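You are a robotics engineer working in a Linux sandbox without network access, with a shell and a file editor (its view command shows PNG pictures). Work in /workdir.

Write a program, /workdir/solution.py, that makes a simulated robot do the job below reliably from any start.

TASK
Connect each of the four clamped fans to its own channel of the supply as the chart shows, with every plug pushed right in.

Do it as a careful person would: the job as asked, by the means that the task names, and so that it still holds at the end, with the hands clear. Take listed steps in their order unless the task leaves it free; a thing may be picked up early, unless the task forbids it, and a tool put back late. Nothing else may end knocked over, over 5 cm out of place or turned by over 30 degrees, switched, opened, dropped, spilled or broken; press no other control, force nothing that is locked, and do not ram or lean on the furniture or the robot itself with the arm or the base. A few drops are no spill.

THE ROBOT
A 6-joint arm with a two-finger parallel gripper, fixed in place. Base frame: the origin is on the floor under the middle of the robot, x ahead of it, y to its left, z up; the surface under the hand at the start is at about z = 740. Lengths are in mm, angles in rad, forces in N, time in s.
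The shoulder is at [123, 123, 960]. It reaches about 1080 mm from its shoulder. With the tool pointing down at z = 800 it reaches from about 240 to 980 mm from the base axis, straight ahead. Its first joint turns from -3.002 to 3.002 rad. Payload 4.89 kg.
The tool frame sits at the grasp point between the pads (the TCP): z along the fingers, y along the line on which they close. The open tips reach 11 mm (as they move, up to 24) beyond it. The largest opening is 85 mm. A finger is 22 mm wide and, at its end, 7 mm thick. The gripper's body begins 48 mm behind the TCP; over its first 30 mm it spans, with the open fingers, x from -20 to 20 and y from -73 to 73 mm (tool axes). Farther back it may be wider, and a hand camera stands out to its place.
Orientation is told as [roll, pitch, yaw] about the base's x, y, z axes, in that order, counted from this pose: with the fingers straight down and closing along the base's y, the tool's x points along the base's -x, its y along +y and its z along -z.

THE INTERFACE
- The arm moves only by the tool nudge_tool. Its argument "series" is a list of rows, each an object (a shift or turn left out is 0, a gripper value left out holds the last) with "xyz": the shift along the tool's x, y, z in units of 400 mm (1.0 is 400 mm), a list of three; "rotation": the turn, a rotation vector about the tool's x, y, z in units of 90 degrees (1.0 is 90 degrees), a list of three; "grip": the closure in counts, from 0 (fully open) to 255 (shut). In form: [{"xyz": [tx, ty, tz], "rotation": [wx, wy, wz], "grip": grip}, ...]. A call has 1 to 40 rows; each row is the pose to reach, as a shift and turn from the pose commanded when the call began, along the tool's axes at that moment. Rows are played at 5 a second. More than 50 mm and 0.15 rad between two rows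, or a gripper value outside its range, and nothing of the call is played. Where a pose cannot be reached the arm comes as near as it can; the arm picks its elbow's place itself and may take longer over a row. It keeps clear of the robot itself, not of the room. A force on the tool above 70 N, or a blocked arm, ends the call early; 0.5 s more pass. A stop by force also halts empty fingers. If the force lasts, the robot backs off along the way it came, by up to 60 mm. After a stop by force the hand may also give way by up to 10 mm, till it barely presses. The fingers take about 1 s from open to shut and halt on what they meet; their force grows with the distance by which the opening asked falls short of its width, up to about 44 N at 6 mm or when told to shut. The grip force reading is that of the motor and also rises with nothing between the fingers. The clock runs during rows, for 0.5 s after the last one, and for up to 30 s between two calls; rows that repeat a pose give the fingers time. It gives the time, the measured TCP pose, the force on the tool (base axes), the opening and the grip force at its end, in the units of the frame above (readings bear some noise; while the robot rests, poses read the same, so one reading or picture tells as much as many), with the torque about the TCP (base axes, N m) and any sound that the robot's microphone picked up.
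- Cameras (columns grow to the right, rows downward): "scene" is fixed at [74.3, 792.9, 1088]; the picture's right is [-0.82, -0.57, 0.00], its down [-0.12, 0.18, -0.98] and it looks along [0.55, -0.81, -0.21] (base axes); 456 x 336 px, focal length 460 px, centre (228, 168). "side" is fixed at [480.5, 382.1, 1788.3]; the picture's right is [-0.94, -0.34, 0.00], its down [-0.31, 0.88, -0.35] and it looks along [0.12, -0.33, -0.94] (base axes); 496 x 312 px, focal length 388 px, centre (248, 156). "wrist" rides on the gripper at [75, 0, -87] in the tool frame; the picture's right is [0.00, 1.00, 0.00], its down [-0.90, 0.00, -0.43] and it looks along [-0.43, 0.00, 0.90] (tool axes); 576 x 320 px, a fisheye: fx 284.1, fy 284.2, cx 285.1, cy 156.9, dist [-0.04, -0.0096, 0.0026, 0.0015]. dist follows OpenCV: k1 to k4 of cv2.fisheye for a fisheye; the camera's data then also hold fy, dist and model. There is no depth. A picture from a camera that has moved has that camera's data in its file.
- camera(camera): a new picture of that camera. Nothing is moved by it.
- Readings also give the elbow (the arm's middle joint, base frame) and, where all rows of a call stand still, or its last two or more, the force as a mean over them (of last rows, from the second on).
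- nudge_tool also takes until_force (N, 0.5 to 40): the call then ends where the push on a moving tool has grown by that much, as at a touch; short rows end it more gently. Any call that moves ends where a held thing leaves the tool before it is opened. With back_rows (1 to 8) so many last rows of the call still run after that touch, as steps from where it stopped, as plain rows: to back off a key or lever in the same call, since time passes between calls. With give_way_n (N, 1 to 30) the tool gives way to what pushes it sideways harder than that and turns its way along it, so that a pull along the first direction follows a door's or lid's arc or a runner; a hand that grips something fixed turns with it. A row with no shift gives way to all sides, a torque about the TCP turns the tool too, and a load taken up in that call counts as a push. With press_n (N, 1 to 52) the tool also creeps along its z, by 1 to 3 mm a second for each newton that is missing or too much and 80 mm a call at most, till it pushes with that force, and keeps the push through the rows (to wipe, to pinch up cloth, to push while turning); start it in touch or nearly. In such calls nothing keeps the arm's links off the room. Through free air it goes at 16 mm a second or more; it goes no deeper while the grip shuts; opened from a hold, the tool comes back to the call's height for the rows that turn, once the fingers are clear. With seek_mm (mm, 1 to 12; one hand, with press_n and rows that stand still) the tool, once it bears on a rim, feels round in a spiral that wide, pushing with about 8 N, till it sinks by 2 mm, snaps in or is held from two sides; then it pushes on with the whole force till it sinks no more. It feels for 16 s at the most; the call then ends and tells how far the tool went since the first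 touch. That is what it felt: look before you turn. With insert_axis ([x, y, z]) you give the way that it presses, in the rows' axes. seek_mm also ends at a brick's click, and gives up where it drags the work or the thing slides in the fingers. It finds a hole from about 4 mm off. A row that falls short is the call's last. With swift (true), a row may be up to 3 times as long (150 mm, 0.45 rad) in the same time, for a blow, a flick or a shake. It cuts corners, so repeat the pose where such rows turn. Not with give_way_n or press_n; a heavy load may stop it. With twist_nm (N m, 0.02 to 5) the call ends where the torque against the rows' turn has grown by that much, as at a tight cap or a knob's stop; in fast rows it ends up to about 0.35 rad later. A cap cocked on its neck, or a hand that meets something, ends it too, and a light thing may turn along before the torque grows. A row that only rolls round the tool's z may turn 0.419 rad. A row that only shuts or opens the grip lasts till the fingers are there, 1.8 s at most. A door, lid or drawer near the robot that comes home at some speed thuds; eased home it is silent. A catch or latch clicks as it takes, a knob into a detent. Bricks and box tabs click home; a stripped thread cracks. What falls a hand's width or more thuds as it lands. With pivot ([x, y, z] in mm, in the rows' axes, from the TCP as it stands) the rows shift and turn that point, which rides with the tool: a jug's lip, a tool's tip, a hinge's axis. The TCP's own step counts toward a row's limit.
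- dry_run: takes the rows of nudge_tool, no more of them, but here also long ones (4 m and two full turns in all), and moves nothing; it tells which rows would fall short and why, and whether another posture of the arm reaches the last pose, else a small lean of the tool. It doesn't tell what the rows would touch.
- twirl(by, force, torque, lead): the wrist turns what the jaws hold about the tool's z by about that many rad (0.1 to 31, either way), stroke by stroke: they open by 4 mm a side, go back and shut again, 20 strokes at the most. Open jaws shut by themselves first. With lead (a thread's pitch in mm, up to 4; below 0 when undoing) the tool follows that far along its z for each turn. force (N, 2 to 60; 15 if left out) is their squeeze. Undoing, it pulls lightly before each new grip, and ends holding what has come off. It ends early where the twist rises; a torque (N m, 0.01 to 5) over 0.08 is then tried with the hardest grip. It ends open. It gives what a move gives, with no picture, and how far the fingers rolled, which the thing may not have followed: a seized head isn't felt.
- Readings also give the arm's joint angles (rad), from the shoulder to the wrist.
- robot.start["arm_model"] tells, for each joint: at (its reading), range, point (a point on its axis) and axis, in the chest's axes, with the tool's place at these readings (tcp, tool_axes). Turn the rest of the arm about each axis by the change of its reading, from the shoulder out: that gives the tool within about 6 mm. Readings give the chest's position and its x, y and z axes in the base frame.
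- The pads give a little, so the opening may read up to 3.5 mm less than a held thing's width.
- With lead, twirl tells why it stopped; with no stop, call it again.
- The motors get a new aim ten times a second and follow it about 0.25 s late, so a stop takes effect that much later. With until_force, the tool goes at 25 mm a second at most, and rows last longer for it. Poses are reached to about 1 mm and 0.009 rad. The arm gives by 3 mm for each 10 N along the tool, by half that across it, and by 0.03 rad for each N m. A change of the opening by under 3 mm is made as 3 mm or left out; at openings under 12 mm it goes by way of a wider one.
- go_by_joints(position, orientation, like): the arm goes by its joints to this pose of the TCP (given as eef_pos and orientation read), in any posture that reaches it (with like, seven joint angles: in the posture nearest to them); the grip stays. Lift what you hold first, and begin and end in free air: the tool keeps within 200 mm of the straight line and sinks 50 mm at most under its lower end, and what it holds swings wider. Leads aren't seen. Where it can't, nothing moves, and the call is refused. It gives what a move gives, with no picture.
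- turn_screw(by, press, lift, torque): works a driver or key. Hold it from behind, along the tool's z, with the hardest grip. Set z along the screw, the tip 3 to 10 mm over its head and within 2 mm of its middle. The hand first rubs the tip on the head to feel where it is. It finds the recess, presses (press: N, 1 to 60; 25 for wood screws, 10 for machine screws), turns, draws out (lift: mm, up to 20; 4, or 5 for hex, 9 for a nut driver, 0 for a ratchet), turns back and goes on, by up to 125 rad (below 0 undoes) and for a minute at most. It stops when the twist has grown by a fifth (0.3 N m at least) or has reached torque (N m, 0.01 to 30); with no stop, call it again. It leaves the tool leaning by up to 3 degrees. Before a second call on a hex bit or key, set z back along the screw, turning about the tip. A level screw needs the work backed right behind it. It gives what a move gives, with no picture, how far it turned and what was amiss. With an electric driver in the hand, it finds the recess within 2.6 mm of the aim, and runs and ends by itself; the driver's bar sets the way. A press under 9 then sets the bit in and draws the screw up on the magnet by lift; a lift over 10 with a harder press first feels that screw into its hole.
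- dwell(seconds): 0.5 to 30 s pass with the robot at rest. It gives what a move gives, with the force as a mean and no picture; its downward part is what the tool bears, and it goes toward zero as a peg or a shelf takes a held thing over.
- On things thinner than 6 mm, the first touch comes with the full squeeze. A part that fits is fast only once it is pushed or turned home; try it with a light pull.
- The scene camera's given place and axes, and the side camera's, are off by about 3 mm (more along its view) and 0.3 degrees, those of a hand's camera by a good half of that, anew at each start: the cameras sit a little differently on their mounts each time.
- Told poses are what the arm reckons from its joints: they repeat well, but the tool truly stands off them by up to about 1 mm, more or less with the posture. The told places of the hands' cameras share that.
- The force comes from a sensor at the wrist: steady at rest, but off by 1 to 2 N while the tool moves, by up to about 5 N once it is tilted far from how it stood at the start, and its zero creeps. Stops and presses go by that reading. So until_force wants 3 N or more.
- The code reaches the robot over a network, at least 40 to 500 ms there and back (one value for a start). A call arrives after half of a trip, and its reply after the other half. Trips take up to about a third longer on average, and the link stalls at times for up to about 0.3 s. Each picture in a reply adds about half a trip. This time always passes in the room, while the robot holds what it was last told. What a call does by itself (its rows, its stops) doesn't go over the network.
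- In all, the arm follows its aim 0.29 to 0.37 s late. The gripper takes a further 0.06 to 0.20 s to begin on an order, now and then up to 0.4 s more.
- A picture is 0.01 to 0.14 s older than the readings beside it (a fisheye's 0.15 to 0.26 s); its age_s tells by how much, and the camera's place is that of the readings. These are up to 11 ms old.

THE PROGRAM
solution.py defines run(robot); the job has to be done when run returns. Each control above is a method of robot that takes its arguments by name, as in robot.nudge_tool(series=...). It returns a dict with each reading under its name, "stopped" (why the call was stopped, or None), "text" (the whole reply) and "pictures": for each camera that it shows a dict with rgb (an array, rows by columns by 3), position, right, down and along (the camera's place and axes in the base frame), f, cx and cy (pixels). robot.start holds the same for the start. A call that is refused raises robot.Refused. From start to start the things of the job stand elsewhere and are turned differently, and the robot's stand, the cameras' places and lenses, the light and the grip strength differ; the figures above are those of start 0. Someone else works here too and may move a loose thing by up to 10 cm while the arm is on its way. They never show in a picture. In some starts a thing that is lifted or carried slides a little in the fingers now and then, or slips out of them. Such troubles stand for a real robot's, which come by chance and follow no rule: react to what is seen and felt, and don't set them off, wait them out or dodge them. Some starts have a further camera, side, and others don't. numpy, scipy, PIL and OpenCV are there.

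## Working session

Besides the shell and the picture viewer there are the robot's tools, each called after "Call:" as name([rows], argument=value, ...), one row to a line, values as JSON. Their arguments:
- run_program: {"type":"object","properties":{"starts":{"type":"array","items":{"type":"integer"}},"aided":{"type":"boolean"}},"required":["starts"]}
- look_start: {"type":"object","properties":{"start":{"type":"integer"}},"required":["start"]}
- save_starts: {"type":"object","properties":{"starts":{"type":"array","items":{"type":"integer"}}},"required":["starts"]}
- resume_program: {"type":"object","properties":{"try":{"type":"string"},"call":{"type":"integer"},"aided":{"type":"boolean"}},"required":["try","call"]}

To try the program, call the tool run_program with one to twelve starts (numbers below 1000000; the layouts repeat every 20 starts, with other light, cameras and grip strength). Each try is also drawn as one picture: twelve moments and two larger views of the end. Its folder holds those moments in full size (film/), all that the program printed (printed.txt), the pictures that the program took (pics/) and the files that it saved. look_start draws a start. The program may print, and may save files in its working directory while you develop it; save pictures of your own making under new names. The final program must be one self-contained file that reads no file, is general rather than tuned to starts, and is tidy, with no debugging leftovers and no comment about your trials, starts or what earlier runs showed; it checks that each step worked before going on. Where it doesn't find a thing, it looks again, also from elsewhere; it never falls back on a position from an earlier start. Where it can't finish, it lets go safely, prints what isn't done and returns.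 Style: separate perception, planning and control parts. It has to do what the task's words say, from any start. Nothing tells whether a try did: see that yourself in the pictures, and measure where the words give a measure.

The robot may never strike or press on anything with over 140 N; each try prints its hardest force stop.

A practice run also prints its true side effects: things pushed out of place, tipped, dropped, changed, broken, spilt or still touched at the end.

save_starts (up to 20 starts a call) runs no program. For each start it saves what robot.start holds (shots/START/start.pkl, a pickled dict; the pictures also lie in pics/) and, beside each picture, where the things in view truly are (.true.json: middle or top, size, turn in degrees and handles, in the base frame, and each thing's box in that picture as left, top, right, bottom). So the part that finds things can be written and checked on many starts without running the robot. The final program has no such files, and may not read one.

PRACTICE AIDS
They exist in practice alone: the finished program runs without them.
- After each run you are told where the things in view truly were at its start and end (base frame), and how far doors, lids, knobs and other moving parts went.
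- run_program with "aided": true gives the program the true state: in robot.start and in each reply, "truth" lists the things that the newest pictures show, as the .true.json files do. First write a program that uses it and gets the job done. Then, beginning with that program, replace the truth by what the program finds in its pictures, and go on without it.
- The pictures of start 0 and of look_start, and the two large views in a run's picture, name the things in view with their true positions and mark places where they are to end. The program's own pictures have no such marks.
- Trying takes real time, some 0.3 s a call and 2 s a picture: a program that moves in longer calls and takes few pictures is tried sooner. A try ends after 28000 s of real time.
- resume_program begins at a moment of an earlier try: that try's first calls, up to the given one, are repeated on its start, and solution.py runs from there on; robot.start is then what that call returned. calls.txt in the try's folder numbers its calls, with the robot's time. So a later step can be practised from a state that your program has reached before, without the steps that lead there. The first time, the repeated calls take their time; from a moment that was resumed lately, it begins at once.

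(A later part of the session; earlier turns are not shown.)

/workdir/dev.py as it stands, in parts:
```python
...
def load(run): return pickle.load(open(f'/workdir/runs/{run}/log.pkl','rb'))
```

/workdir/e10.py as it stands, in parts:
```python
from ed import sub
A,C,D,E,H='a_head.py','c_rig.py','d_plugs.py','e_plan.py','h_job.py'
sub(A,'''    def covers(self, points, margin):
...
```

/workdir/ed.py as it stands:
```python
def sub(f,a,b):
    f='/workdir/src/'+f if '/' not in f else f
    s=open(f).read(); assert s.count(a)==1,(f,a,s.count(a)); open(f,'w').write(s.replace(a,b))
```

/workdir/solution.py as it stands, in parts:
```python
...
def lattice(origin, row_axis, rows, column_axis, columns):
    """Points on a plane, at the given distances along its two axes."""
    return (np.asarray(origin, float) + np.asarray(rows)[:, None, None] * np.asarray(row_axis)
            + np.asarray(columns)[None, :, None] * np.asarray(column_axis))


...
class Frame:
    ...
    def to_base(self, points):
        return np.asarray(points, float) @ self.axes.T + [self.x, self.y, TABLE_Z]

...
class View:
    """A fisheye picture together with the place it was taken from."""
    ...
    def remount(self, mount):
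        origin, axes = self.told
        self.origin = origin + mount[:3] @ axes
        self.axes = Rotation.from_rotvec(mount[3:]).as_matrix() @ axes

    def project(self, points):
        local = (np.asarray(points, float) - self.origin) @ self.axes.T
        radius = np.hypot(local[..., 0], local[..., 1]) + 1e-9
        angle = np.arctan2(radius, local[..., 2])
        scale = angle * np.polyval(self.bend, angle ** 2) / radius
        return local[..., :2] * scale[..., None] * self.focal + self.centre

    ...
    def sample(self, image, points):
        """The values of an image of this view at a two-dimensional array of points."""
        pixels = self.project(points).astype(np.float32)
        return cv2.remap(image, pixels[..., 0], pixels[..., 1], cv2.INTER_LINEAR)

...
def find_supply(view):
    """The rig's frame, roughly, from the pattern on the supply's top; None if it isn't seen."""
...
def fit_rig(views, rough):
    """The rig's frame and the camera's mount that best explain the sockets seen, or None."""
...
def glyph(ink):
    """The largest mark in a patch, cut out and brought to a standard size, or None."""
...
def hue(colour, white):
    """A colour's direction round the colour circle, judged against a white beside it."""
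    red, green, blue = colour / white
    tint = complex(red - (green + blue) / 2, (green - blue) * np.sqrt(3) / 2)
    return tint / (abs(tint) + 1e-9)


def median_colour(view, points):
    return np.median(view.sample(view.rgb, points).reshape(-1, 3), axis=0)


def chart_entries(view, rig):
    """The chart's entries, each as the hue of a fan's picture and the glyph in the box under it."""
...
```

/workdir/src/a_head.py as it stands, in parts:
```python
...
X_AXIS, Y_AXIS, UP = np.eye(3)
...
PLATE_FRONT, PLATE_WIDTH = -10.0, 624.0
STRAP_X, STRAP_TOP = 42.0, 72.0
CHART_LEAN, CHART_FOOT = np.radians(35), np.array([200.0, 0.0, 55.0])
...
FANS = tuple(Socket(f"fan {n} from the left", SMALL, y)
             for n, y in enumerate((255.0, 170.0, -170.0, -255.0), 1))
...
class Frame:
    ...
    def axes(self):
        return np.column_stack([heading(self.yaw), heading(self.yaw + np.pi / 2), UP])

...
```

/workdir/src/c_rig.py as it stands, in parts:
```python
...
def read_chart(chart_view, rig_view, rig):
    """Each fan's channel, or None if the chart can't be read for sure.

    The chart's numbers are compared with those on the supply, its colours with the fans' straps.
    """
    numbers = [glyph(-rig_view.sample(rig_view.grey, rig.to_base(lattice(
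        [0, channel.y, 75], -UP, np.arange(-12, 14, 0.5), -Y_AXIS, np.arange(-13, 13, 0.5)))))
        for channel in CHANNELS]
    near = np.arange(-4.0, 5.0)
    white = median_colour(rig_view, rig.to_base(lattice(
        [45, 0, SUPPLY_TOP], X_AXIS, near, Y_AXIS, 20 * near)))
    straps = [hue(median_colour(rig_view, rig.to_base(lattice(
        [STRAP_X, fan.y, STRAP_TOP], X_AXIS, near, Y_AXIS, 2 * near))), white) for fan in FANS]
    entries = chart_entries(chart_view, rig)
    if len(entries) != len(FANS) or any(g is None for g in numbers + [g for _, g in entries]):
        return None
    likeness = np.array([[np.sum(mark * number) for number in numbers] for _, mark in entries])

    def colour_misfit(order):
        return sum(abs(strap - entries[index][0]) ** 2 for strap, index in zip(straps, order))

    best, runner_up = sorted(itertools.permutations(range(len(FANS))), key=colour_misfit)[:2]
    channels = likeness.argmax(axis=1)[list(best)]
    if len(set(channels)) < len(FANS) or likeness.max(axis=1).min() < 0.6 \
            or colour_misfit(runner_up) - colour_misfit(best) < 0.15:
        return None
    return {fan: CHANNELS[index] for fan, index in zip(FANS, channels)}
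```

View /workdir/runs/065_start539/film.png

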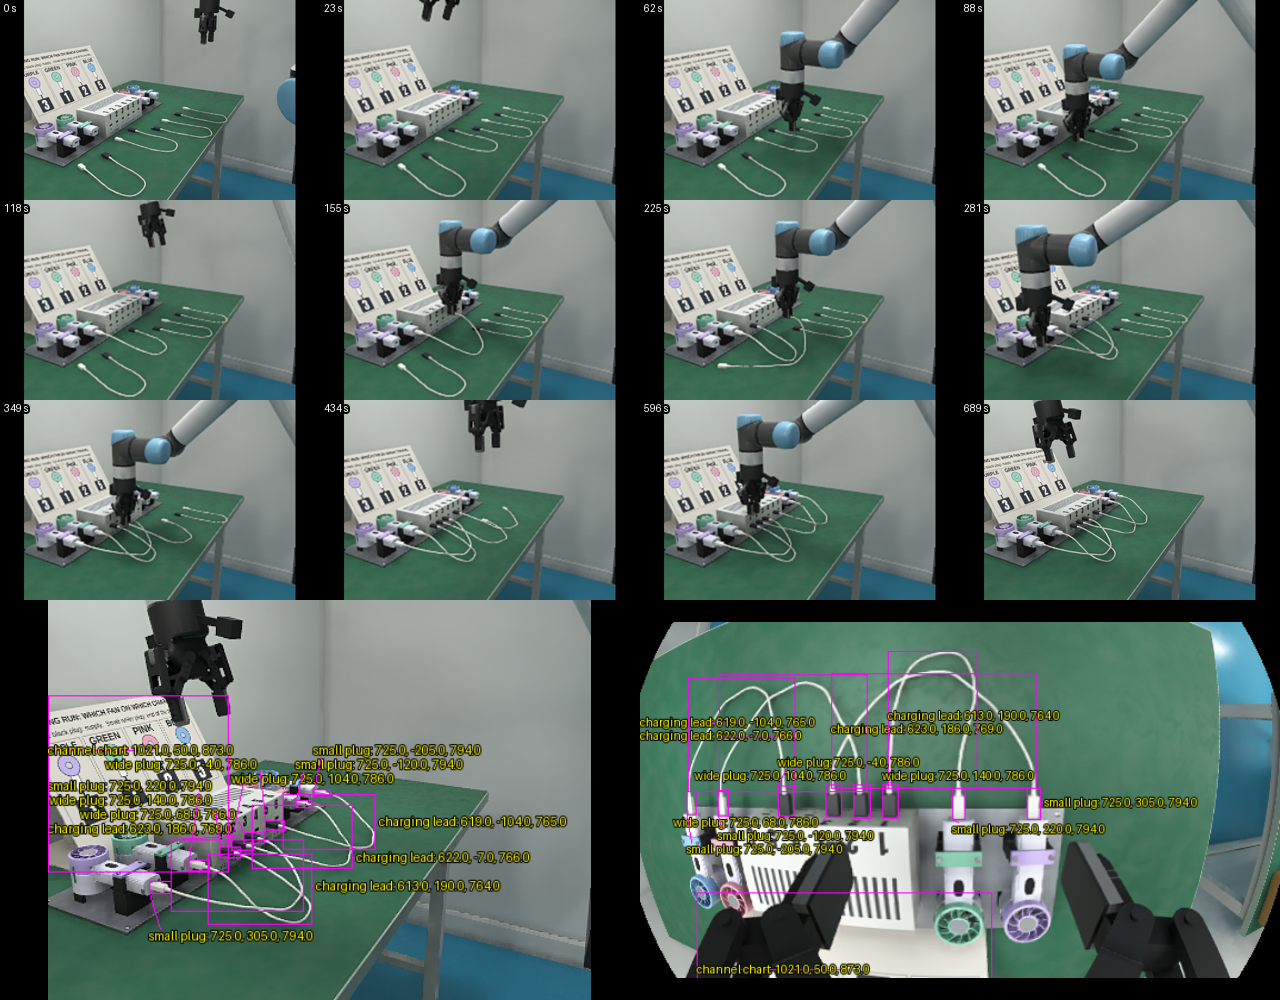

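```bash
cd /workdir && cat > chk4.py <<'E'
import json,glob,sys,itertools,numpy as np,cv2
from PIL import Image
import solution as S
def pic(f):
    d=json.load(open(f[:-4]+'.json')); d['rgb']=np.array(Image.open(f).convert('RGB')); return d
run=sys.argv[1]; ims=[]
for k in (0,7):
    fs=sorted(glob.glob(run+'/pics/*_wrist.png'))[1+k:8+k]
    V=[S.View(pic(f)) for f in fs]
    rig,m=S.fit_rig(V[2:],S.find_supply(V[0])); V[1].remount(m)
    en=S.chart_entries(V[1],rig); rv=V[2]
    numbers=[S.glyph(-rv.sample(rv.grey, rig.to_base(S.lattice([0,c.y,75],-S.UP,np.arange(-12,14,0.5),-S.Y_AXIS,np.arange(-13,13,0.5))))) for c in S.CHANNELS]
    near=np.arange(-4.,5)
    white=S.median_colour(rv,rig.to_base(S.lattice([45,0,S.SUPPLY_TOP],S.X_AXIS,near,S.Y_AXIS,20*near)))
    cols=[S.median_colour(rv,rig.to_base(S.lattice([S.STRAP_X,f.y,S.STRAP_TOP],S.X_AXIS,near,S.Y_AXIS,2*near))) for f in S.FANS]
    straps=[S.hue(c,white) for c in cols]
    lk=np.array([[np.sum(g*n) for n in numbers] for _,g in en]); un=np.array([[abs(s-t) for t,_ in en] for s in straps])
    P=sorted(itertools.permutations(range(4)),key=lambda p:(un[range(4),p]**2).sum())
    print('white',white,'straps',np.array(cols).tolist())
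    print('strap hues',np.degrees(np.angle(straps)).round(),'chart hues',np.degrees(np.angle([t for t,_ in en])).round(),'channels',lk.argmax(1)+1,lk.max(1).round(2))
    for p in P[:2]: print(lk.argmax(1)[list(p)]+1,round((un[range(4),p]**2).sum(),2))
    ims.append(np.hstack([cv2.imread(fs[1]),cv2.imread(fs[2])]))
cv2.imwrite('v/a.png',cv2.resize(np.vstack(ims),None,fx=1.5,fy=1.5))
E
python chk4.py runs/065_start539
```

```text
white [254.7539  254.82812 254.91113] straps [[253.728515625, 250.2333984375, 254.982421875], [203.8154296875, 254.7119140625, 254.84375], [254.5693359375, 235.625, 254.4482421875], [196.5, 253.6962890625, 254.671875]]
strap hues [ -73. -180.  -59. -179.] chart hues [ 178.  -56. -168. -101.] channels [1 2 5 3] [0.98 0.94 0.96 0.95]
[3 1 2 5] 0.27
[3 5 2 1] 0.28
white [251.82715 254.69727 254.53516] straps [[240.8583984375, 235.66796875, 255.0], [188.78125, 254.53515625, 251.064453125], [252.2763671875, 224.443359375, 253.75], [187.359375, 242.1875, 255.0]]
strap hues [ -96.  177.  -58. -169.] chart hues [-101.  175.  -42. -157.] channels [3 1 2 5] [0.98 0.99 0.98 0.96]
[3 1 2 5] 0.13
[3 5 2 1] 0.36
```

View /workdir/v/a.png

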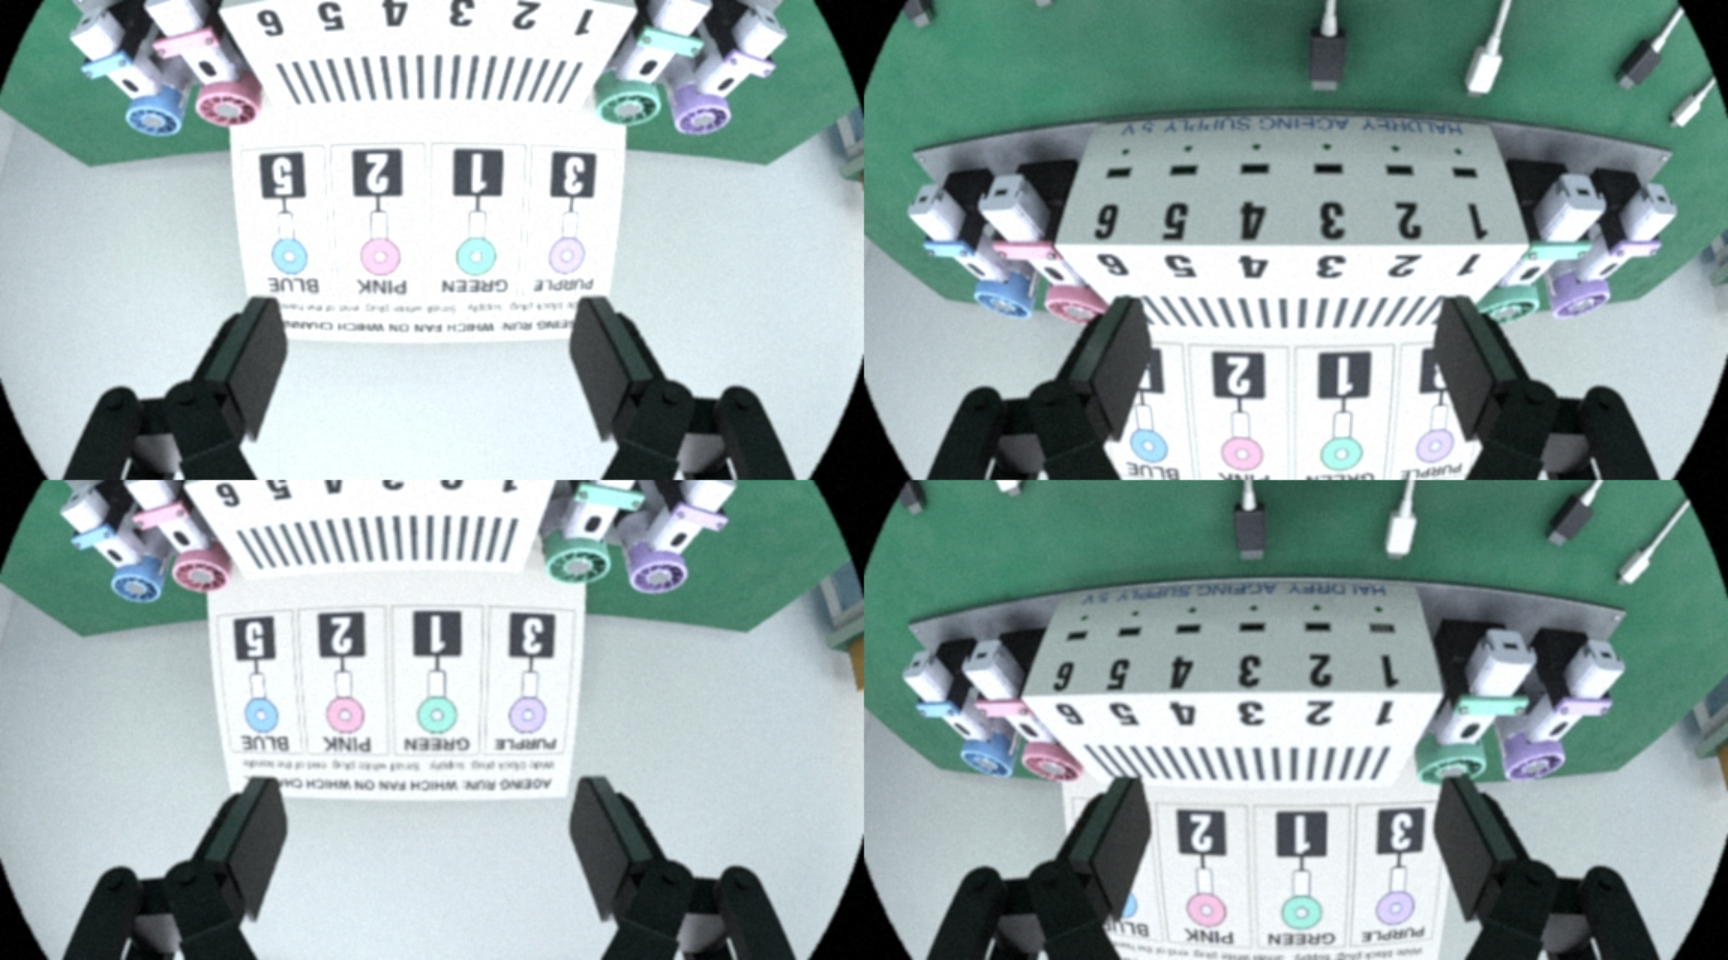

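```bash
cd /workdir && cat > chk5.py <<'E'
import json,glob,sys,itertools,numpy as np,cv2,pickle,os
from PIL import Image
import solution as S
from multiprocessing import Pool
def pic(f):
    d=json.load(open(f[:-4]+'.json')); d['rgb']=np.array(Image.open(f).convert('RGB')); return d
def one(a):
    run,k=a
    fs=sorted(glob.glob(run+'/pics/*_wrist.png'))[1+k:8+k]
    if len(fs)<7 or int(os.path.basename(fs[0])[:3])>40: return
    P=[pic(f) for f in fs]; V=[S.View(p) for p in P]
    rig=S.find_supply(V[0]); fit=rig and S.fit_rig(V[2:],rig)
    if not fit: return
    return run+f'_{k}',P[1],P[2],fit
if __name__=='__main__':
    runs=[(r,0) for r in sorted(glob.glob('runs/*_start*')) if os.path.isdir(r+'/pics') and r>'runs/006']
    runs+=[('runs/065_start539',7),('runs/059_start408',7)]
    with Pool(4) as p: R=[r for r in p.map(one,runs) if r]
    pickle.dump(R,open('charts.pkl','wb')); print(len(R))
    rows=[]
    for name,pc,pr,(rig,m) in [R[-1],R[-2],R[-5]]:
        for p in (pc,pr):
            v=S.View(p,m); ims=[]
            for z in (70,80,90):
                for fan in S.FANS:
                    pts=S.lattice([0,fan.y,z],S.X_AXIS,np.arange(50,160,1.),S.Y_AXIS,np.arange(-45,45,1.))
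                    im=v.sample(v.rgb,rig.to_base(pts))[...,::-1].clip(0,255).astype(np.uint8).copy()
                    im[::10,:4]=(0,0,255); im[50,:10]=(0,255,255); ims.append(im)
            rows.append(np.hstack(ims))
    cv2.imwrite('v/a.png',cv2.resize(np.vstack(rows),None,fx=1.6,fy=1.6))
E
timeout 560 python chk5.py
```

```text
150
```

View /workdir/v/a.png

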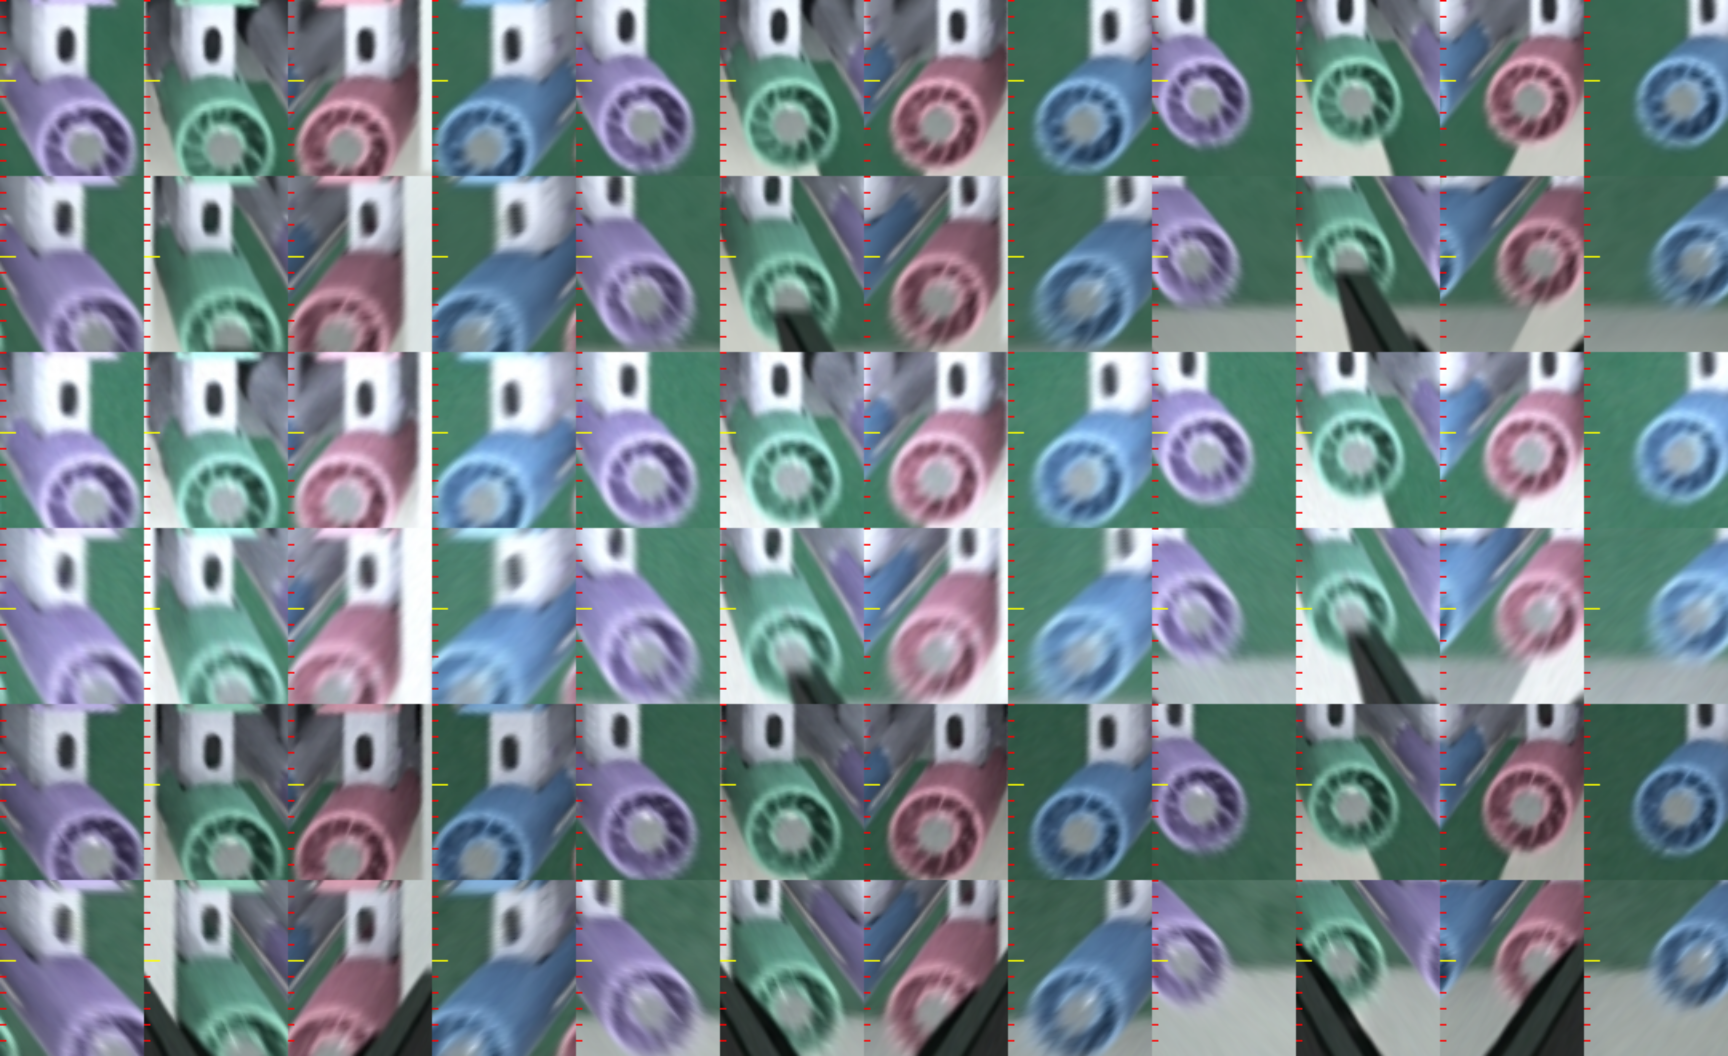

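```bash
cd /workdir && cat > chk6.py <<'E'
import itertools,numpy as np,pickle,collections
import solution as S
from multiprocessing import Pool
R=pickle.load(open('charts.pkl','rb'))
G={'as is':(1,1,1),'x1.15':(1.15,)*3,'x1.3':(1.3,)*3,'warm':(1.15,1.05,.92),'cool':(.92,1.03,1.15),'dim':(.6,)*3}
def one(r):
    name,pc,pr,(rig,m)=r; out={}
    for gn,g in G.items():
        cv,rv=(S.View(dict(p,rgb=np.clip(p['rgb']*np.array(g),0,255)),m) for p in (pc,pr))
        en=S.chart_entries(cv,rig)
        if len(en)!=4: out[gn,'strap']=out[gn,'head']=out[gn,'head2']=-9; continue
        numbers=[S.glyph(-rv.sample(rv.grey, rig.to_base(S.lattice([0,c.y,75],-S.UP,np.arange(-12,14,0.5),-S.Y_AXIS,np.arange(-13,13,0.5))))) for c in S.CHANNELS]
        ch=np.array([[np.sum(g*n) for n in numbers] for _,g in en]).argmax(1)+1
        near=np.arange(-4.,5)
        W=lambda v:S.median_colour(v,rig.to_base(S.lattice([45,0,S.SUPPLY_TOP],S.X_AXIS,near,S.Y_AXIS,20*near)))
        head=lambda f:S.median_colour(cv,rig.to_base(S.lattice([128,f.y,80],S.X_AXIS,5*near,S.Y_AXIS,5*near)))
        H={'strap':[S.hue(S.median_colour(rv,rig.to_base(S.lattice([S.STRAP_X,f.y,S.STRAP_TOP],S.X_AXIS,near,S.Y_AXIS,2*near))),W(rv)) for f in S.FANS],
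           'head':[S.hue(head(f),W(rv)) for f in S.FANS],'head2':[S.hue(head(f),W(cv)) for f in S.FANS]}
        for k,h in H.items():
            c={tuple(ch[list(p)]):sum(abs(a-en[i][0])**2 for a,i in zip(h,p)) for p in itertools.permutations(range(4))}
            right=c.pop((3,1,2,5),None)
            out[gn,k]=-8 if right is None else min(c.values())-right
    return out
with Pool(4) as p: O=p.map(one,R)
for key in O[0]:
    a=np.array([o[key] for o in O]); b=a[a>-7]
    print(key,'unread',(a<-7).sum(),'min %.2f p5 %.2f median %.2f'%(b.min(),np.percentile(b,5),np.median(b)),'rejected',(abs(b)<.15).sum(),'wrong',(b<=-.15).sum())
E
timeout 570 python chk6.py
```

```text
('as is', 'strap') unread 0 min 0.01 p5 0.42 median 0.90 rejected 1 wrong 0
('as is', 'head') unread 0 min 0.29 p5 0.66 median 0.95 rejected 0 wrong 0
('as is', 'head2') unread 0 min 0.29 p5 0.66 median 0.95 rejected 0 wrong 0
('x1.15', 'strap') unread 0 min -0.57 p5 -0.00 median 0.67 rejected 26 wrong 2
('x1.15', 'head') unread 0 min -0.00 p5 0.17 median 0.91 rejected 7 wrong 0
('x1.15', 'head2') unread 0 min -0.00 p5 0.17 median 0.91 rejected 7 wrong 0
('x1.3', 'strap') unread 2 min -0.16 p5 -0.01 median 0.06 rejected 89 wrong 1
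('x1.3', 'head') unread 2 min -0.34 p5 -0.00 median 0.67 rejected 34 wrong 1
('x1.3', 'head2') unread 2 min -0.34 p5 -0.00 median 0.67 rejected 34 wrong 1
('warm', 'strap') unread 0 min -0.00 p5 0.45 median 0.96 rejected 2 wrong 0
('warm', 'head') unread 0 min 0.26 p5 0.72 median 1.02 rejected 0 wrong 0
('warm', 'head2') unread 0 min 0.26 p5 0.71 median 1.02 rejected 0 wrong 0
('cool', 'strap') unread 0 min -0.61 p5 0.08 median 0.76 rejected 11 wrong 1
('cool', 'head') unread 0 min 0.10 p5 0.34 median 0.89 rejected 2 wrong 0
('cool', 'head2') unread 0 min 0.10 p5 0.33 median 0.87 rejected 2 wrong 0
('dim', 'strap') unread 0 min 0.01 p5 0.42 median 0.90 rejected 1 wrong 0
('dim', 'head') unread 0 min 0.29 p5 0.66 median 0.95 rejected 0 wrong 0
('dim', 'head2') unread 0 min 0.29 p5 0.66 median 0.95 rejected 0 wrong 0
```

```bash
cd /workdir && cp solution.py solution_520.py && grep -n "STRAP" src/*.py && python - <<'E'
from ed import sub
sub('a_head.py','STRAP_X, STRAP_TOP = 42.0, 72.0','FAN_HEAD_X, FAN_HEAD_TOP = 128.0, 80.0')
sub('c_rig.py',"its colours with the fans' straps.","its colours with the fans' heads.")
sub('c_rig.py','''    straps = [hue(median_colour(rig_view, rig.to_base(lattice(
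        [STRAP_X, fan.y, STRAP_TOP], X_AXIS, near, Y_AXIS, 2 * near))), white) for fan in FANS]
''','''    heads = [hue(median_colour(chart_view, rig.to_base(lattice(
        [FAN_HEAD_X, fan.y, FAN_HEAD_TOP], X_AXIS, 5 * near, Y_AXIS, 5 * near))), white) for fan in FANS]
''')
sub('c_rig.py','sum(abs(strap - entries[index][0]) ** 2 for strap, index in zip(straps, order))','sum(abs(head - entries[index][0]) ** 2 for head, index in zip(heads, order))')
E
python final.py; diff solution_520.py solution.py; python - <<'E'
import pickle,collections,numpy as np, solution as S
R=pickle.load(open('charts.pkl','rb'))
c=collections.Counter()
for n,pc,pr,(rig,m) in R:
    ch=S.read_chart(S.View(pc,m),S.View(pr,m),rig)
    c[ch and ''.join(ch[f].name[-1] for f in S.FANS)]+=1
print(c)
n,pc,pr,(rig,m)=R[-5]
for off in S.OTHER_ANGLES:
    v=S.View(dict(pc,position=np.array(pc['position'])+rig.axes@np.array(off,float)),m)
    print(off,v.project(rig.to_base([[S.FAN_HEAD_X-20,f.y,80] for f in S.FANS])).round().tolist())
E
```

```text
src/a_head.py:25:STRAP_X, STRAP_TOP = 42.0, 72.0
src/c_rig.py:153:        [STRAP_X, fan.y, STRAP_TOP], X_AXIS, near, Y_AXIS, 2 * near))), white) for fan in FANS]
lines 1340 long 0 
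26c26
< STRAP_X, STRAP_TOP = 42.0, 72.0
---
> FAN_HEAD_X, FAN_HEAD_TOP = 128.0, 80.0
358c358
<     The chart's numbers are compared with those on the supply, its colours with the fans' straps.
---
>     The chart's numbers are compared with those on the supply, its colours with the fans' heads.
366,367c366,367
<     straps = [hue(median_colour(rig_view, rig.to_base(lattice(
<         [STRAP_X, fan.y, STRAP_TOP], X_AXIS, near, Y_AXIS, 2 * near))), white) for fan in FANS]
---
>     heads = [hue(median_colour(chart_view, rig.to_base(lattice(
>         [FAN_HEAD_X, fan.y, FAN_HEAD_TOP], X_AXIS, 5 * near, Y_AXIS, 5 * near))), white) for fan in FANS]
374c374
<         return sum(abs(strap - entries[index][0]) ** 2 for strap, index in zip(straps, order))
---
>         return sum(abs(head - entries[index][0]) ** 2 for head, index in zip(heads, order))
Counter({'3125': 150})
(0, 0, 0) [[477.0, 75.0], [426.0, 66.0], [145.0, 64.0], [94.0, 72.0]]
(-15, 40, 25) [[445.0, 60.0], [390.0, 52.0], [129.0, 57.0], [85.0, 65.0]]
(10, -45, 15) [[499.0, 68.0], [455.0, 57.0], [177.0, 45.0], [119.0, 54.0]]
(-30, -15, 40) [[467.0, 62.0], [420.0, 54.0], [170.0, 49.0], [119.0, 56.0]]
```

Call:
run_program(starts=[640,641,642,643,644])

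```text
start 640: the program ran to its end; ended at 735 s after 315 calls; force stops 0; side effects: none; picture: runs/066_start640/film.png
truly, at the start (base frame, mm): charging lead middle [563.0, 312.0, 742.0]; wide plug middle [686.0, 295.0, 745.0], turned -78.0 degrees; small plug middle [669.0, 377.0, 744.0], turned -78.0 degrees; charging lead middle [571.0, 137.0, 742.0]; wide plug middle [683.0, 82.0, 745.0], turned -96.0 degrees; small plug middle [692.0, 166.0, 744.0], turned -96.0 degrees; charging lead middle [551.0, -41.0, 742.0]; wide plug middle [650.0, 36.0, 745.0], turned -72.0 degrees; small plug middle [676.0, -44.0, 744.0], turned -72.0 degrees; charging lead middle [471.0, -151.0, 742.0]; wide plug middle [584.0, -97.0, 745.0], turned -84.0 degrees; small plug middle [592.0, -180.0, 744.0], turned -84.0 degrees
truly, at the end (base frame, mm): charging lead middle [623.0, 186.0, 770.0]; wide plug middle [725.0, 68.0, 786.0], turned -90.0 degrees; small plug middle [725.0, 305.0, 794.0], turned -90.0 degrees; charging lead middle [612.0, 188.0, 764.0]; wide plug middle [725.0, 140.0, 786.0], turned -90.0 degrees; small plug middle [725.0, 220.0, 794.0], turned -90.0 degrees; charging lead middle [623.0, -8.0, 765.0]; wide plug middle [725.0, 104.0, 786.0], turned -90.0 degrees; small plug middle [725.0, -120.0, 794.0], turned -90.0 degrees; charging lead middle [619.0, -104.0, 765.0]; wide plug middle [725.0, -4.0, 786.0], turned -90.0 degrees; small plug middle [725.0, -205.0, 794.0], turned -90.0 degrees; channel chart middle [1021.0, 50.0, 873.0], turned -90.0 degrees
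All four fans are connected as the chart shows.

start 641: the program ran to its end; ended at 564 s after 315 calls; force stops 0; side effects: none; picture: runs/066_start641/film.png
truly, at the start (base frame, mm): charging lead middle [526.0, 260.0, 742.0]; wide plug middle [624.0, 183.0, 745.0], turned -109.0 degrees; small plug middle [650.0, 262.0, 744.0], turned -109.0 degrees; charging lead middle [474.0, 94.0, 742.0]; wide plug middle [561.0, 5.0, 745.0], turned -116.0 degrees; small plug middle [598.0, 80.0, 744.0], turned -116.0 degrees; charging lead middle [503.0, -151.0, 742.0]; wide plug middle [601.0, -73.0, 745.0], turned -71.0 degrees; small plug middle [628.0, -153.0, 744.0], turned -71.0 degrees; charging lead middle [446.0, -290.0, 742.0]; wide plug middle [551.0, -222.0, 745.0], turned -77.0 degrees; small plug middle [569.0, -304.0, 744.0], turned -77.0 degrees
truly, at the end (base frame, mm): charging lead middle [574.0, 91.0, 769.0]; wide plug middle [675.0, -32.0, 786.0], turned -90.0 degrees; small plug middle [675.0, 205.0, 794.0], turned -90.0 degrees; charging lead middle [562.0, 88.0, 764.0]; wide plug middle [675.0, 40.0, 786.0], turned -90.0 degrees; small plug middle [675.0, 120.0, 794.0], turned -90.0 degrees; charging lead middle [573.0, -108.0, 765.0]; wide plug middle [675.0, 4.0, 786.0], turned -90.0 degrees; small plug middle [675.0, -220.0, 794.0], turned -90.0 degrees; charging lead middle [569.0, -204.0, 765.0]; wide plug middle [675.0, -104.0, 786.0], turned -90.0 degrees; small plug middle [675.0, -305.0, 794.0], turned -90.0 degrees; channel chart middle [971.0, -50.0, 873.0], turned -90.0 degrees
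All four fans are connected as the chart shows.

start 642: the program ran to its end; ended at 591 s after 316 calls; force stops 0; side effects: none; picture: runs/066_start642/film.png
truly, at the start (base frame, mm): charging lead middle [522.0, 176.0, 742.0]; wide plug middle [644.0, 178.0, 745.0], turned -73.0 degrees; small plug middle [619.0, 258.0, 744.0], turned -73.0 degrees; charging lead middle [440.0, 150.0, 743.0]; wide plug middle [565.0, 127.0, 745.0], turned -82.0 degrees; small plug middle [547.0, 209.0, 745.0], turned -81.0 degrees; charging lead middle [490.0, 6.0, 742.0]; wide plug middle [597.0, 70.0, 745.0], turned -79.0 degrees; small plug middle [613.0, -13.0, 744.0], turned -79.0 degrees; charging lead middle [507.0, -177.0, 742.0]; wide plug middle [621.0, -127.0, 745.0], turned -87.0 degrees; small plug middle [626.0, -211.0, 744.0], turned -87.0 degrees
truly, at the end (base frame, mm): charging lead middle [562.0, 238.0, 763.0]; wide plug middle [675.0, 190.0, 786.0], turned -90.0 degrees; small plug middle [675.0, 270.0, 794.0], turned -90.0 degrees; charging lead middle [573.0, 238.0, 768.0]; wide plug middle [675.0, 118.0, 786.0], turned -90.0 degrees; small plug middle [675.0, 355.0, 794.0], turned -90.0 degrees; charging lead middle [572.0, 41.0, 765.0]; wide plug middle [675.0, 154.0, 786.0], turned -90.0 degrees; small plug middle [675.0, -70.0, 794.0], turned -90.0 degrees; charging lead middle [569.0, -54.0, 765.0]; wide plug middle [675.0, 46.0, 786.0], turned -90.0 degrees; small plug middle [675.0, -155.0, 794.0], turned -90.0 degrees; channel chart middle [971.0, 100.0, 873.0], turned -90.0 degrees
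All four fans are connected as the chart shows.

start 643: the program ran to its end; ended at 612 s after 316 calls; force stops 0; side effects: none; picture: runs/066_start643/film.png
truly, at the start (base frame, mm): charging lead middle [594.0, 244.0, 744.0]; wide plug middle [717.0, 227.0, 746.0], turned -78.0 degrees; small plug middle [701.0, 310.0, 744.0], turned -78.0 degrees; charging lead middle [611.0, 180.0, 742.0]; wide plug middle [703.0, 95.0, 745.0], turned -112.0 degrees; small plug middle [735.0, 172.0, 744.0], turned -110.0 degrees; charging lead middle [622.0, -69.0, 742.0]; wide plug middle [718.0, 11.0, 745.0], turned -70.0 degrees; small plug middle [746.0, -69.0, 744.0], turned -70.0 degrees; charging lead middle [620.0, -242.0, 742.0]; wide plug middle [701.0, -146.0, 745.0], turned -60.0 degrees; small plug middle [743.0, -219.0, 744.0], turned -60.0 degrees
truly, at the end (base frame, mm): charging lead middle [712.0, 173.0, 764.0]; wide plug middle [825.0, 140.0, 786.0], turned -90.0 degrees; small plug middle [825.0, 220.0, 794.0], turned -90.0 degrees; charging lead middle [725.0, 187.0, 765.0]; wide plug middle [825.0, 68.0, 786.0], turned -90.0 degrees; small plug middle [825.0, 305.0, 794.0], turned -90.0 degrees; charging lead middle [722.0, -10.0, 765.0]; wide plug middle [825.0, 104.0, 786.0], turned -90.0 degrees; small plug middle [825.0, -120.0, 794.0], turned -90.0 degrees; charging lead middle [719.0, -107.0, 765.0]; wide plug middle [825.0, -4.0, 786.0], turned -90.0 degrees; small plug middle [825.0, -205.0, 794.0], turned -90.0 degrees; channel chart middle [1123.0, 57.0, 873.0], turned -90.0 degrees
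All four fans are connected as the chart shows.

start 644: the program ran to its end; ended at 582 s after 317 calls; force stops 0; side effects: none; picture: runs/066_start644/film.png
truly, at the start (base frame, mm): charging lead middle [456.0, 167.0, 742.0]; wide plug middle [555.0, 91.0, 745.0], turned -107.0 degrees; small plug middle [580.0, 171.0, 744.0], turned -107.0 degrees; charging lead middle [564.0, 9.0, 743.0]; wide plug middle [658.0, -73.0, 745.0], turned -107.0 degrees; small plug middle [689.0, 5.0, 744.0], turned -110.0 degrees; charging lead middle [543.0, -75.0, 742.0]; wide plug middle [661.0, -33.0, 745.0], turned -90.0 degrees; small plug middle [660.0, -117.0, 744.0], turned -90.0 degrees; charging lead middle [562.0, -227.0, 742.0]; wide plug middle [687.0, -231.0, 745.0], turned -112.0 degrees; small plug middle [656.0, -309.0, 744.0], turned -112.0 degrees
truly, at the end (base frame, mm): charging lead middle [625.0, 137.0, 765.0]; wide plug middle [725.0, 18.0, 786.0], turned -90.0 degrees; small plug middle [725.0, 255.0, 794.0], turned -90.0 degrees; charging lead middle [612.0, 139.0, 766.0]; wide plug middle [725.0, 90.0, 786.0], turned -90.0 degrees; small plug middle [725.0, 170.0, 794.0], turned -90.0 degrees; charging lead middle [623.0, -56.0, 764.0]; wide plug middle [725.0, 54.0, 786.0], turned -90.0 degrees; small plug middle [725.0, -170.0, 794.0], turned -90.0 degrees; charging lead middle [619.0, -154.0, 765.0]; wide plug middle [725.0, -54.0, 786.0], turned -90.0 degrees; small plug middle [725.0, -255.0, 794.0], turned -90.0 degrees; channel chart middle [1021.0, 0.0, 873.0], turned -90.0 degrees
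All four fans are connected as the chart shows.
```

Call:
run_program(starts=[645,646,647,648,649])

```text
start 645: the program ran to its end; ended at 613 s after 316 calls; force stops 0; side effects: none; picture: runs/067_start645/film.png
truly, at the start (base frame, mm): charging lead middle [655.0, 208.0, 742.0]; wide plug middle [780.0, 210.0, 745.0], turned -69.0 degrees; small plug middle [750.0, 289.0, 744.0], turned -69.0 degrees; charging lead middle [623.0, 102.0, 742.0]; wide plug middle [744.0, 71.0, 745.0], turned -85.0 degrees; small plug middle [736.0, 154.0, 744.0], turned -85.0 degrees; charging lead middle [637.0, -65.0, 742.0]; wide plug middle [756.0, -27.0, 745.0], turned -92.0 degrees; small plug middle [753.0, -111.0, 744.0], turned -92.0 degrees; charging lead middle [567.0, -67.0, 743.0]; wide plug middle [691.0, -83.0, 745.0], turned -117.0 degrees; small plug middle [652.0, -158.0, 744.0], turned -117.0 degrees
truly, at the end (base frame, mm): charging lead middle [723.0, 137.0, 770.0]; wide plug middle [825.0, 18.0, 786.0], turned -90.0 degrees; small plug middle [825.0, 255.0, 794.0], turned -90.0 degrees; charging lead middle [713.0, 118.0, 765.0]; wide plug middle [825.0, 90.0, 786.0], turned -90.0 degrees; small plug middle [825.0, 170.0, 794.0], turned -90.0 degrees; charging lead middle [723.0, -57.0, 764.0]; wide plug middle [825.0, 54.0, 786.0], turned -90.0 degrees; small plug middle [825.0, -170.0, 794.0], turned -90.0 degrees; charging lead middle [719.0, -156.0, 765.0]; wide plug middle [825.0, -54.0, 786.0], turned -90.0 degrees; small plug middle [825.0, -255.0, 794.0], turned -90.0 degrees; channel chart middle [1121.0, 0.0, 873.0], turned -90.0 degrees
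All four fans are connected as the chart shows.

start 646: the program ran to its end; ended at 644 s after 317 calls; force stops 0; side effects: none; picture: runs/067_start646/film.png
truly, at the start (base frame, mm): charging lead middle [447.0, 109.0, 743.0]; wide plug middle [572.0, 111.0, 746.0], turned -69.0 degrees; small plug middle [541.0, 190.0, 744.0], turned -69.0 degrees; charging lead middle [520.0, 65.0, 742.0]; wide plug middle [604.0, -27.0, 745.0], turned -118.0 degrees; small plug middle [643.0, 47.0, 744.0], turned -118.0 degrees; charging lead middle [513.0, -119.0, 742.0]; wide plug middle [629.0, -74.0, 745.0], turned -88.0 degrees; small plug middle [631.0, -158.0, 744.0], turned -88.0 degrees; charging lead middle [511.0, -305.0, 742.0]; wide plug middle [584.0, -205.0, 745.0], turned -56.0 degrees; small plug middle [631.0, -274.0, 744.0], turned -56.0 degrees
truly, at the end (base frame, mm): charging lead middle [574.0, 88.0, 767.0]; wide plug middle [675.0, -32.0, 786.0], turned -90.0 degrees; small plug middle [675.0, 205.0, 794.0], turned -90.0 degrees; charging lead middle [569.0, 79.0, 758.0]; wide plug middle [675.0, 40.0, 786.0], turned -90.0 degrees; small plug middle [675.0, 120.0, 794.0], turned -90.0 degrees; charging lead middle [573.0, -107.0, 764.0]; wide plug middle [675.0, 4.0, 786.0], turned -90.0 degrees; small plug middle [675.0, -220.0, 794.0], turned -90.0 degrees; charging lead middle [569.0, -207.0, 765.0]; wide plug middle [675.0, -104.0, 786.0], turned -90.0 degrees; small plug middle [675.0, -305.0, 794.0], turned -90.0 degrees; channel chart middle [971.0, -50.0, 873.0], turned -90.0 degrees
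All four fans are connected as the chart shows.

start 647: the program ran to its end; ended at 605 s after 317 calls; force stops 0; side effects: none; picture: runs/067_start647/film.png
truly, at the start (base frame, mm): charging lead middle [596.0, 280.0, 742.0]; wide plug middle [663.0, 174.0, 745.0], turned -128.0 degrees; small plug middle [715.0, 241.0, 744.0], turned -128.0 degrees; charging lead middle [671.0, 136.0, 744.0]; wide plug middle [781.0, 82.0, 745.0], turned -95.0 degrees; small plug middle [789.0, 166.0, 744.0], turned -95.0 degrees; charging lead middle [660.0, 15.0, 742.0]; wide plug middle [782.0, -12.0, 745.0], turned -122.0 degrees; small plug middle [737.0, -83.0, 744.0], turned -122.0 degrees; charging lead middle [614.0, -189.0, 742.0]; wide plug middle [731.0, -145.0, 745.0], turned -89.0 degrees; small plug middle [732.0, -229.0, 744.0], turned -89.0 degrees
truly, at the end (base frame, mm): charging lead middle [723.0, 138.0, 770.0]; wide plug middle [825.0, 18.0, 786.0], turned -90.0 degrees; small plug middle [825.0, 255.0, 794.0], turned -90.0 degrees; charging lead middle [714.0, 124.0, 765.0]; wide plug middle [825.0, 90.0, 786.0], turned -90.0 degrees; small plug middle [825.0, 170.0, 794.0], turned -90.0 degrees; charging lead middle [723.0, -58.0, 764.0]; wide plug middle [825.0, 54.0, 786.0], turned -90.0 degrees; small plug middle [825.0, -170.0, 794.0], turned -90.0 degrees; charging lead middle [719.0, -154.0, 765.0]; wide plug middle [825.0, -54.0, 786.0], turned -90.0 degrees; small plug middle [825.0, -255.0, 794.0], turned -90.0 degrees; channel chart middle [1121.0, 0.0, 873.0], turned -90.0 degrees
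All four fans are connected as the chart shows.

start 648: the program ran to its end; ended at 611 s after 315 calls; force stops 0; side effects: none; picture: runs/067_start648/film.png
truly, at the start (base frame, mm): charging lead middle [535.0, 227.0, 742.0]; wide plug middle [619.0, 135.0, 745.0], turned -118.0 degrees; small plug middle [658.0, 209.0, 744.0], turned -118.0 degrees; charging lead middle [579.0, 7.0, 742.0]; wide plug middle [705.0, 2.0, 745.0], turned -78.0 degrees; small plug middle [678.0, 81.0, 744.0], turned -70.0 degrees; charging lead middle [545.0, -57.0, 744.0]; wide plug middle [670.0, -65.0, 745.0], turned -114.0 degrees; small plug middle [637.0, -141.0, 744.0], turned -115.0 degrees; charging lead middle [580.0, -273.0, 742.0]; wide plug middle [705.0, -279.0, 745.0], turned -113.0 degrees; small plug middle [672.0, -357.0, 744.0], turned -113.0 degrees
truly, at the end (base frame, mm): charging lead middle [673.0, 85.0, 770.0]; wide plug middle [775.0, -32.0, 786.0], turned -90.0 degrees; small plug middle [775.0, 205.0, 794.0], turned -90.0 degrees; charging lead middle [663.0, 87.0, 764.0]; wide plug middle [775.0, 40.0, 786.0], turned -90.0 degrees; small plug middle [775.0, 120.0, 794.0], turned -90.0 degrees; charging lead middle [673.0, -110.0, 765.0]; wide plug middle [775.0, 4.0, 786.0], turned -90.0 degrees; small plug middle [775.0, -220.0, 794.0], turned -90.0 degrees; charging lead middle [669.0, -204.0, 765.0]; wide plug middle [775.0, -104.0, 786.0], turned -90.0 degrees; small plug middle [775.0, -305.0, 794.0], turned -90.0 degrees; channel chart middle [1071.0, -50.0, 873.0], turned -90.0 degrees
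All four fans are connected as the chart shows.

start 649: the program ran to its end; ended at 604 s after 315 calls; force stops 0; side effects: none; picture: runs/067_start649/film.png
truly, at the start (base frame, mm): charging lead middle [704.0, 167.0, 742.0]; wide plug middle [824.0, 132.0, 745.0], turned -86.0 degrees; small plug middle [818.0, 216.0, 744.0], turned -86.0 degrees; charging lead middle [700.0, 57.0, 742.0]; wide plug middle [783.0, -36.0, 745.0], turned -119.0 degrees; small plug middle [823.0, 38.0, 744.0], turned -119.0 degrees; charging lead middle [660.0, -244.0, 742.0]; wide plug middle [755.0, -162.0, 745.0], turned -55.0 degrees; small plug middle [781.0, -239.0, 744.0], turned -75.0 degrees; charging lead middle [716.0, -340.0, 742.0]; wide plug middle [837.0, -306.0, 745.0], turned -93.0 degrees; small plug middle [828.0, -389.0, 744.0], turned -96.0 degrees
truly, at the end (base frame, mm): charging lead middle [773.0, 36.0, 769.0]; wide plug middle [875.0, -82.0, 786.0], turned -90.0 degrees; small plug middle [875.0, 155.0, 794.0], turned -90.0 degrees; charging lead middle [762.0, 38.0, 764.0]; wide plug middle [875.0, -10.0, 786.0], turned -90.0 degrees; small plug middle [875.0, 70.0, 794.0], turned -90.0 degrees; charging lead middle [772.0, -157.0, 765.0]; wide plug middle [875.0, -46.0, 786.0], turned -90.0 degrees; small plug middle [875.0, -270.0, 794.0], turned -90.0 degrees; charging lead middle [769.0, -254.0, 765.0]; wide plug middle [875.0, -154.0, 786.0], turned -90.0 degrees; small plug middle [875.0, -355.0, 794.0], turned -90.0 degrees; channel chart middle [1173.0, -106.0, 873.0], turned -90.0 degrees
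All four fans are connected as the chart shows.
```

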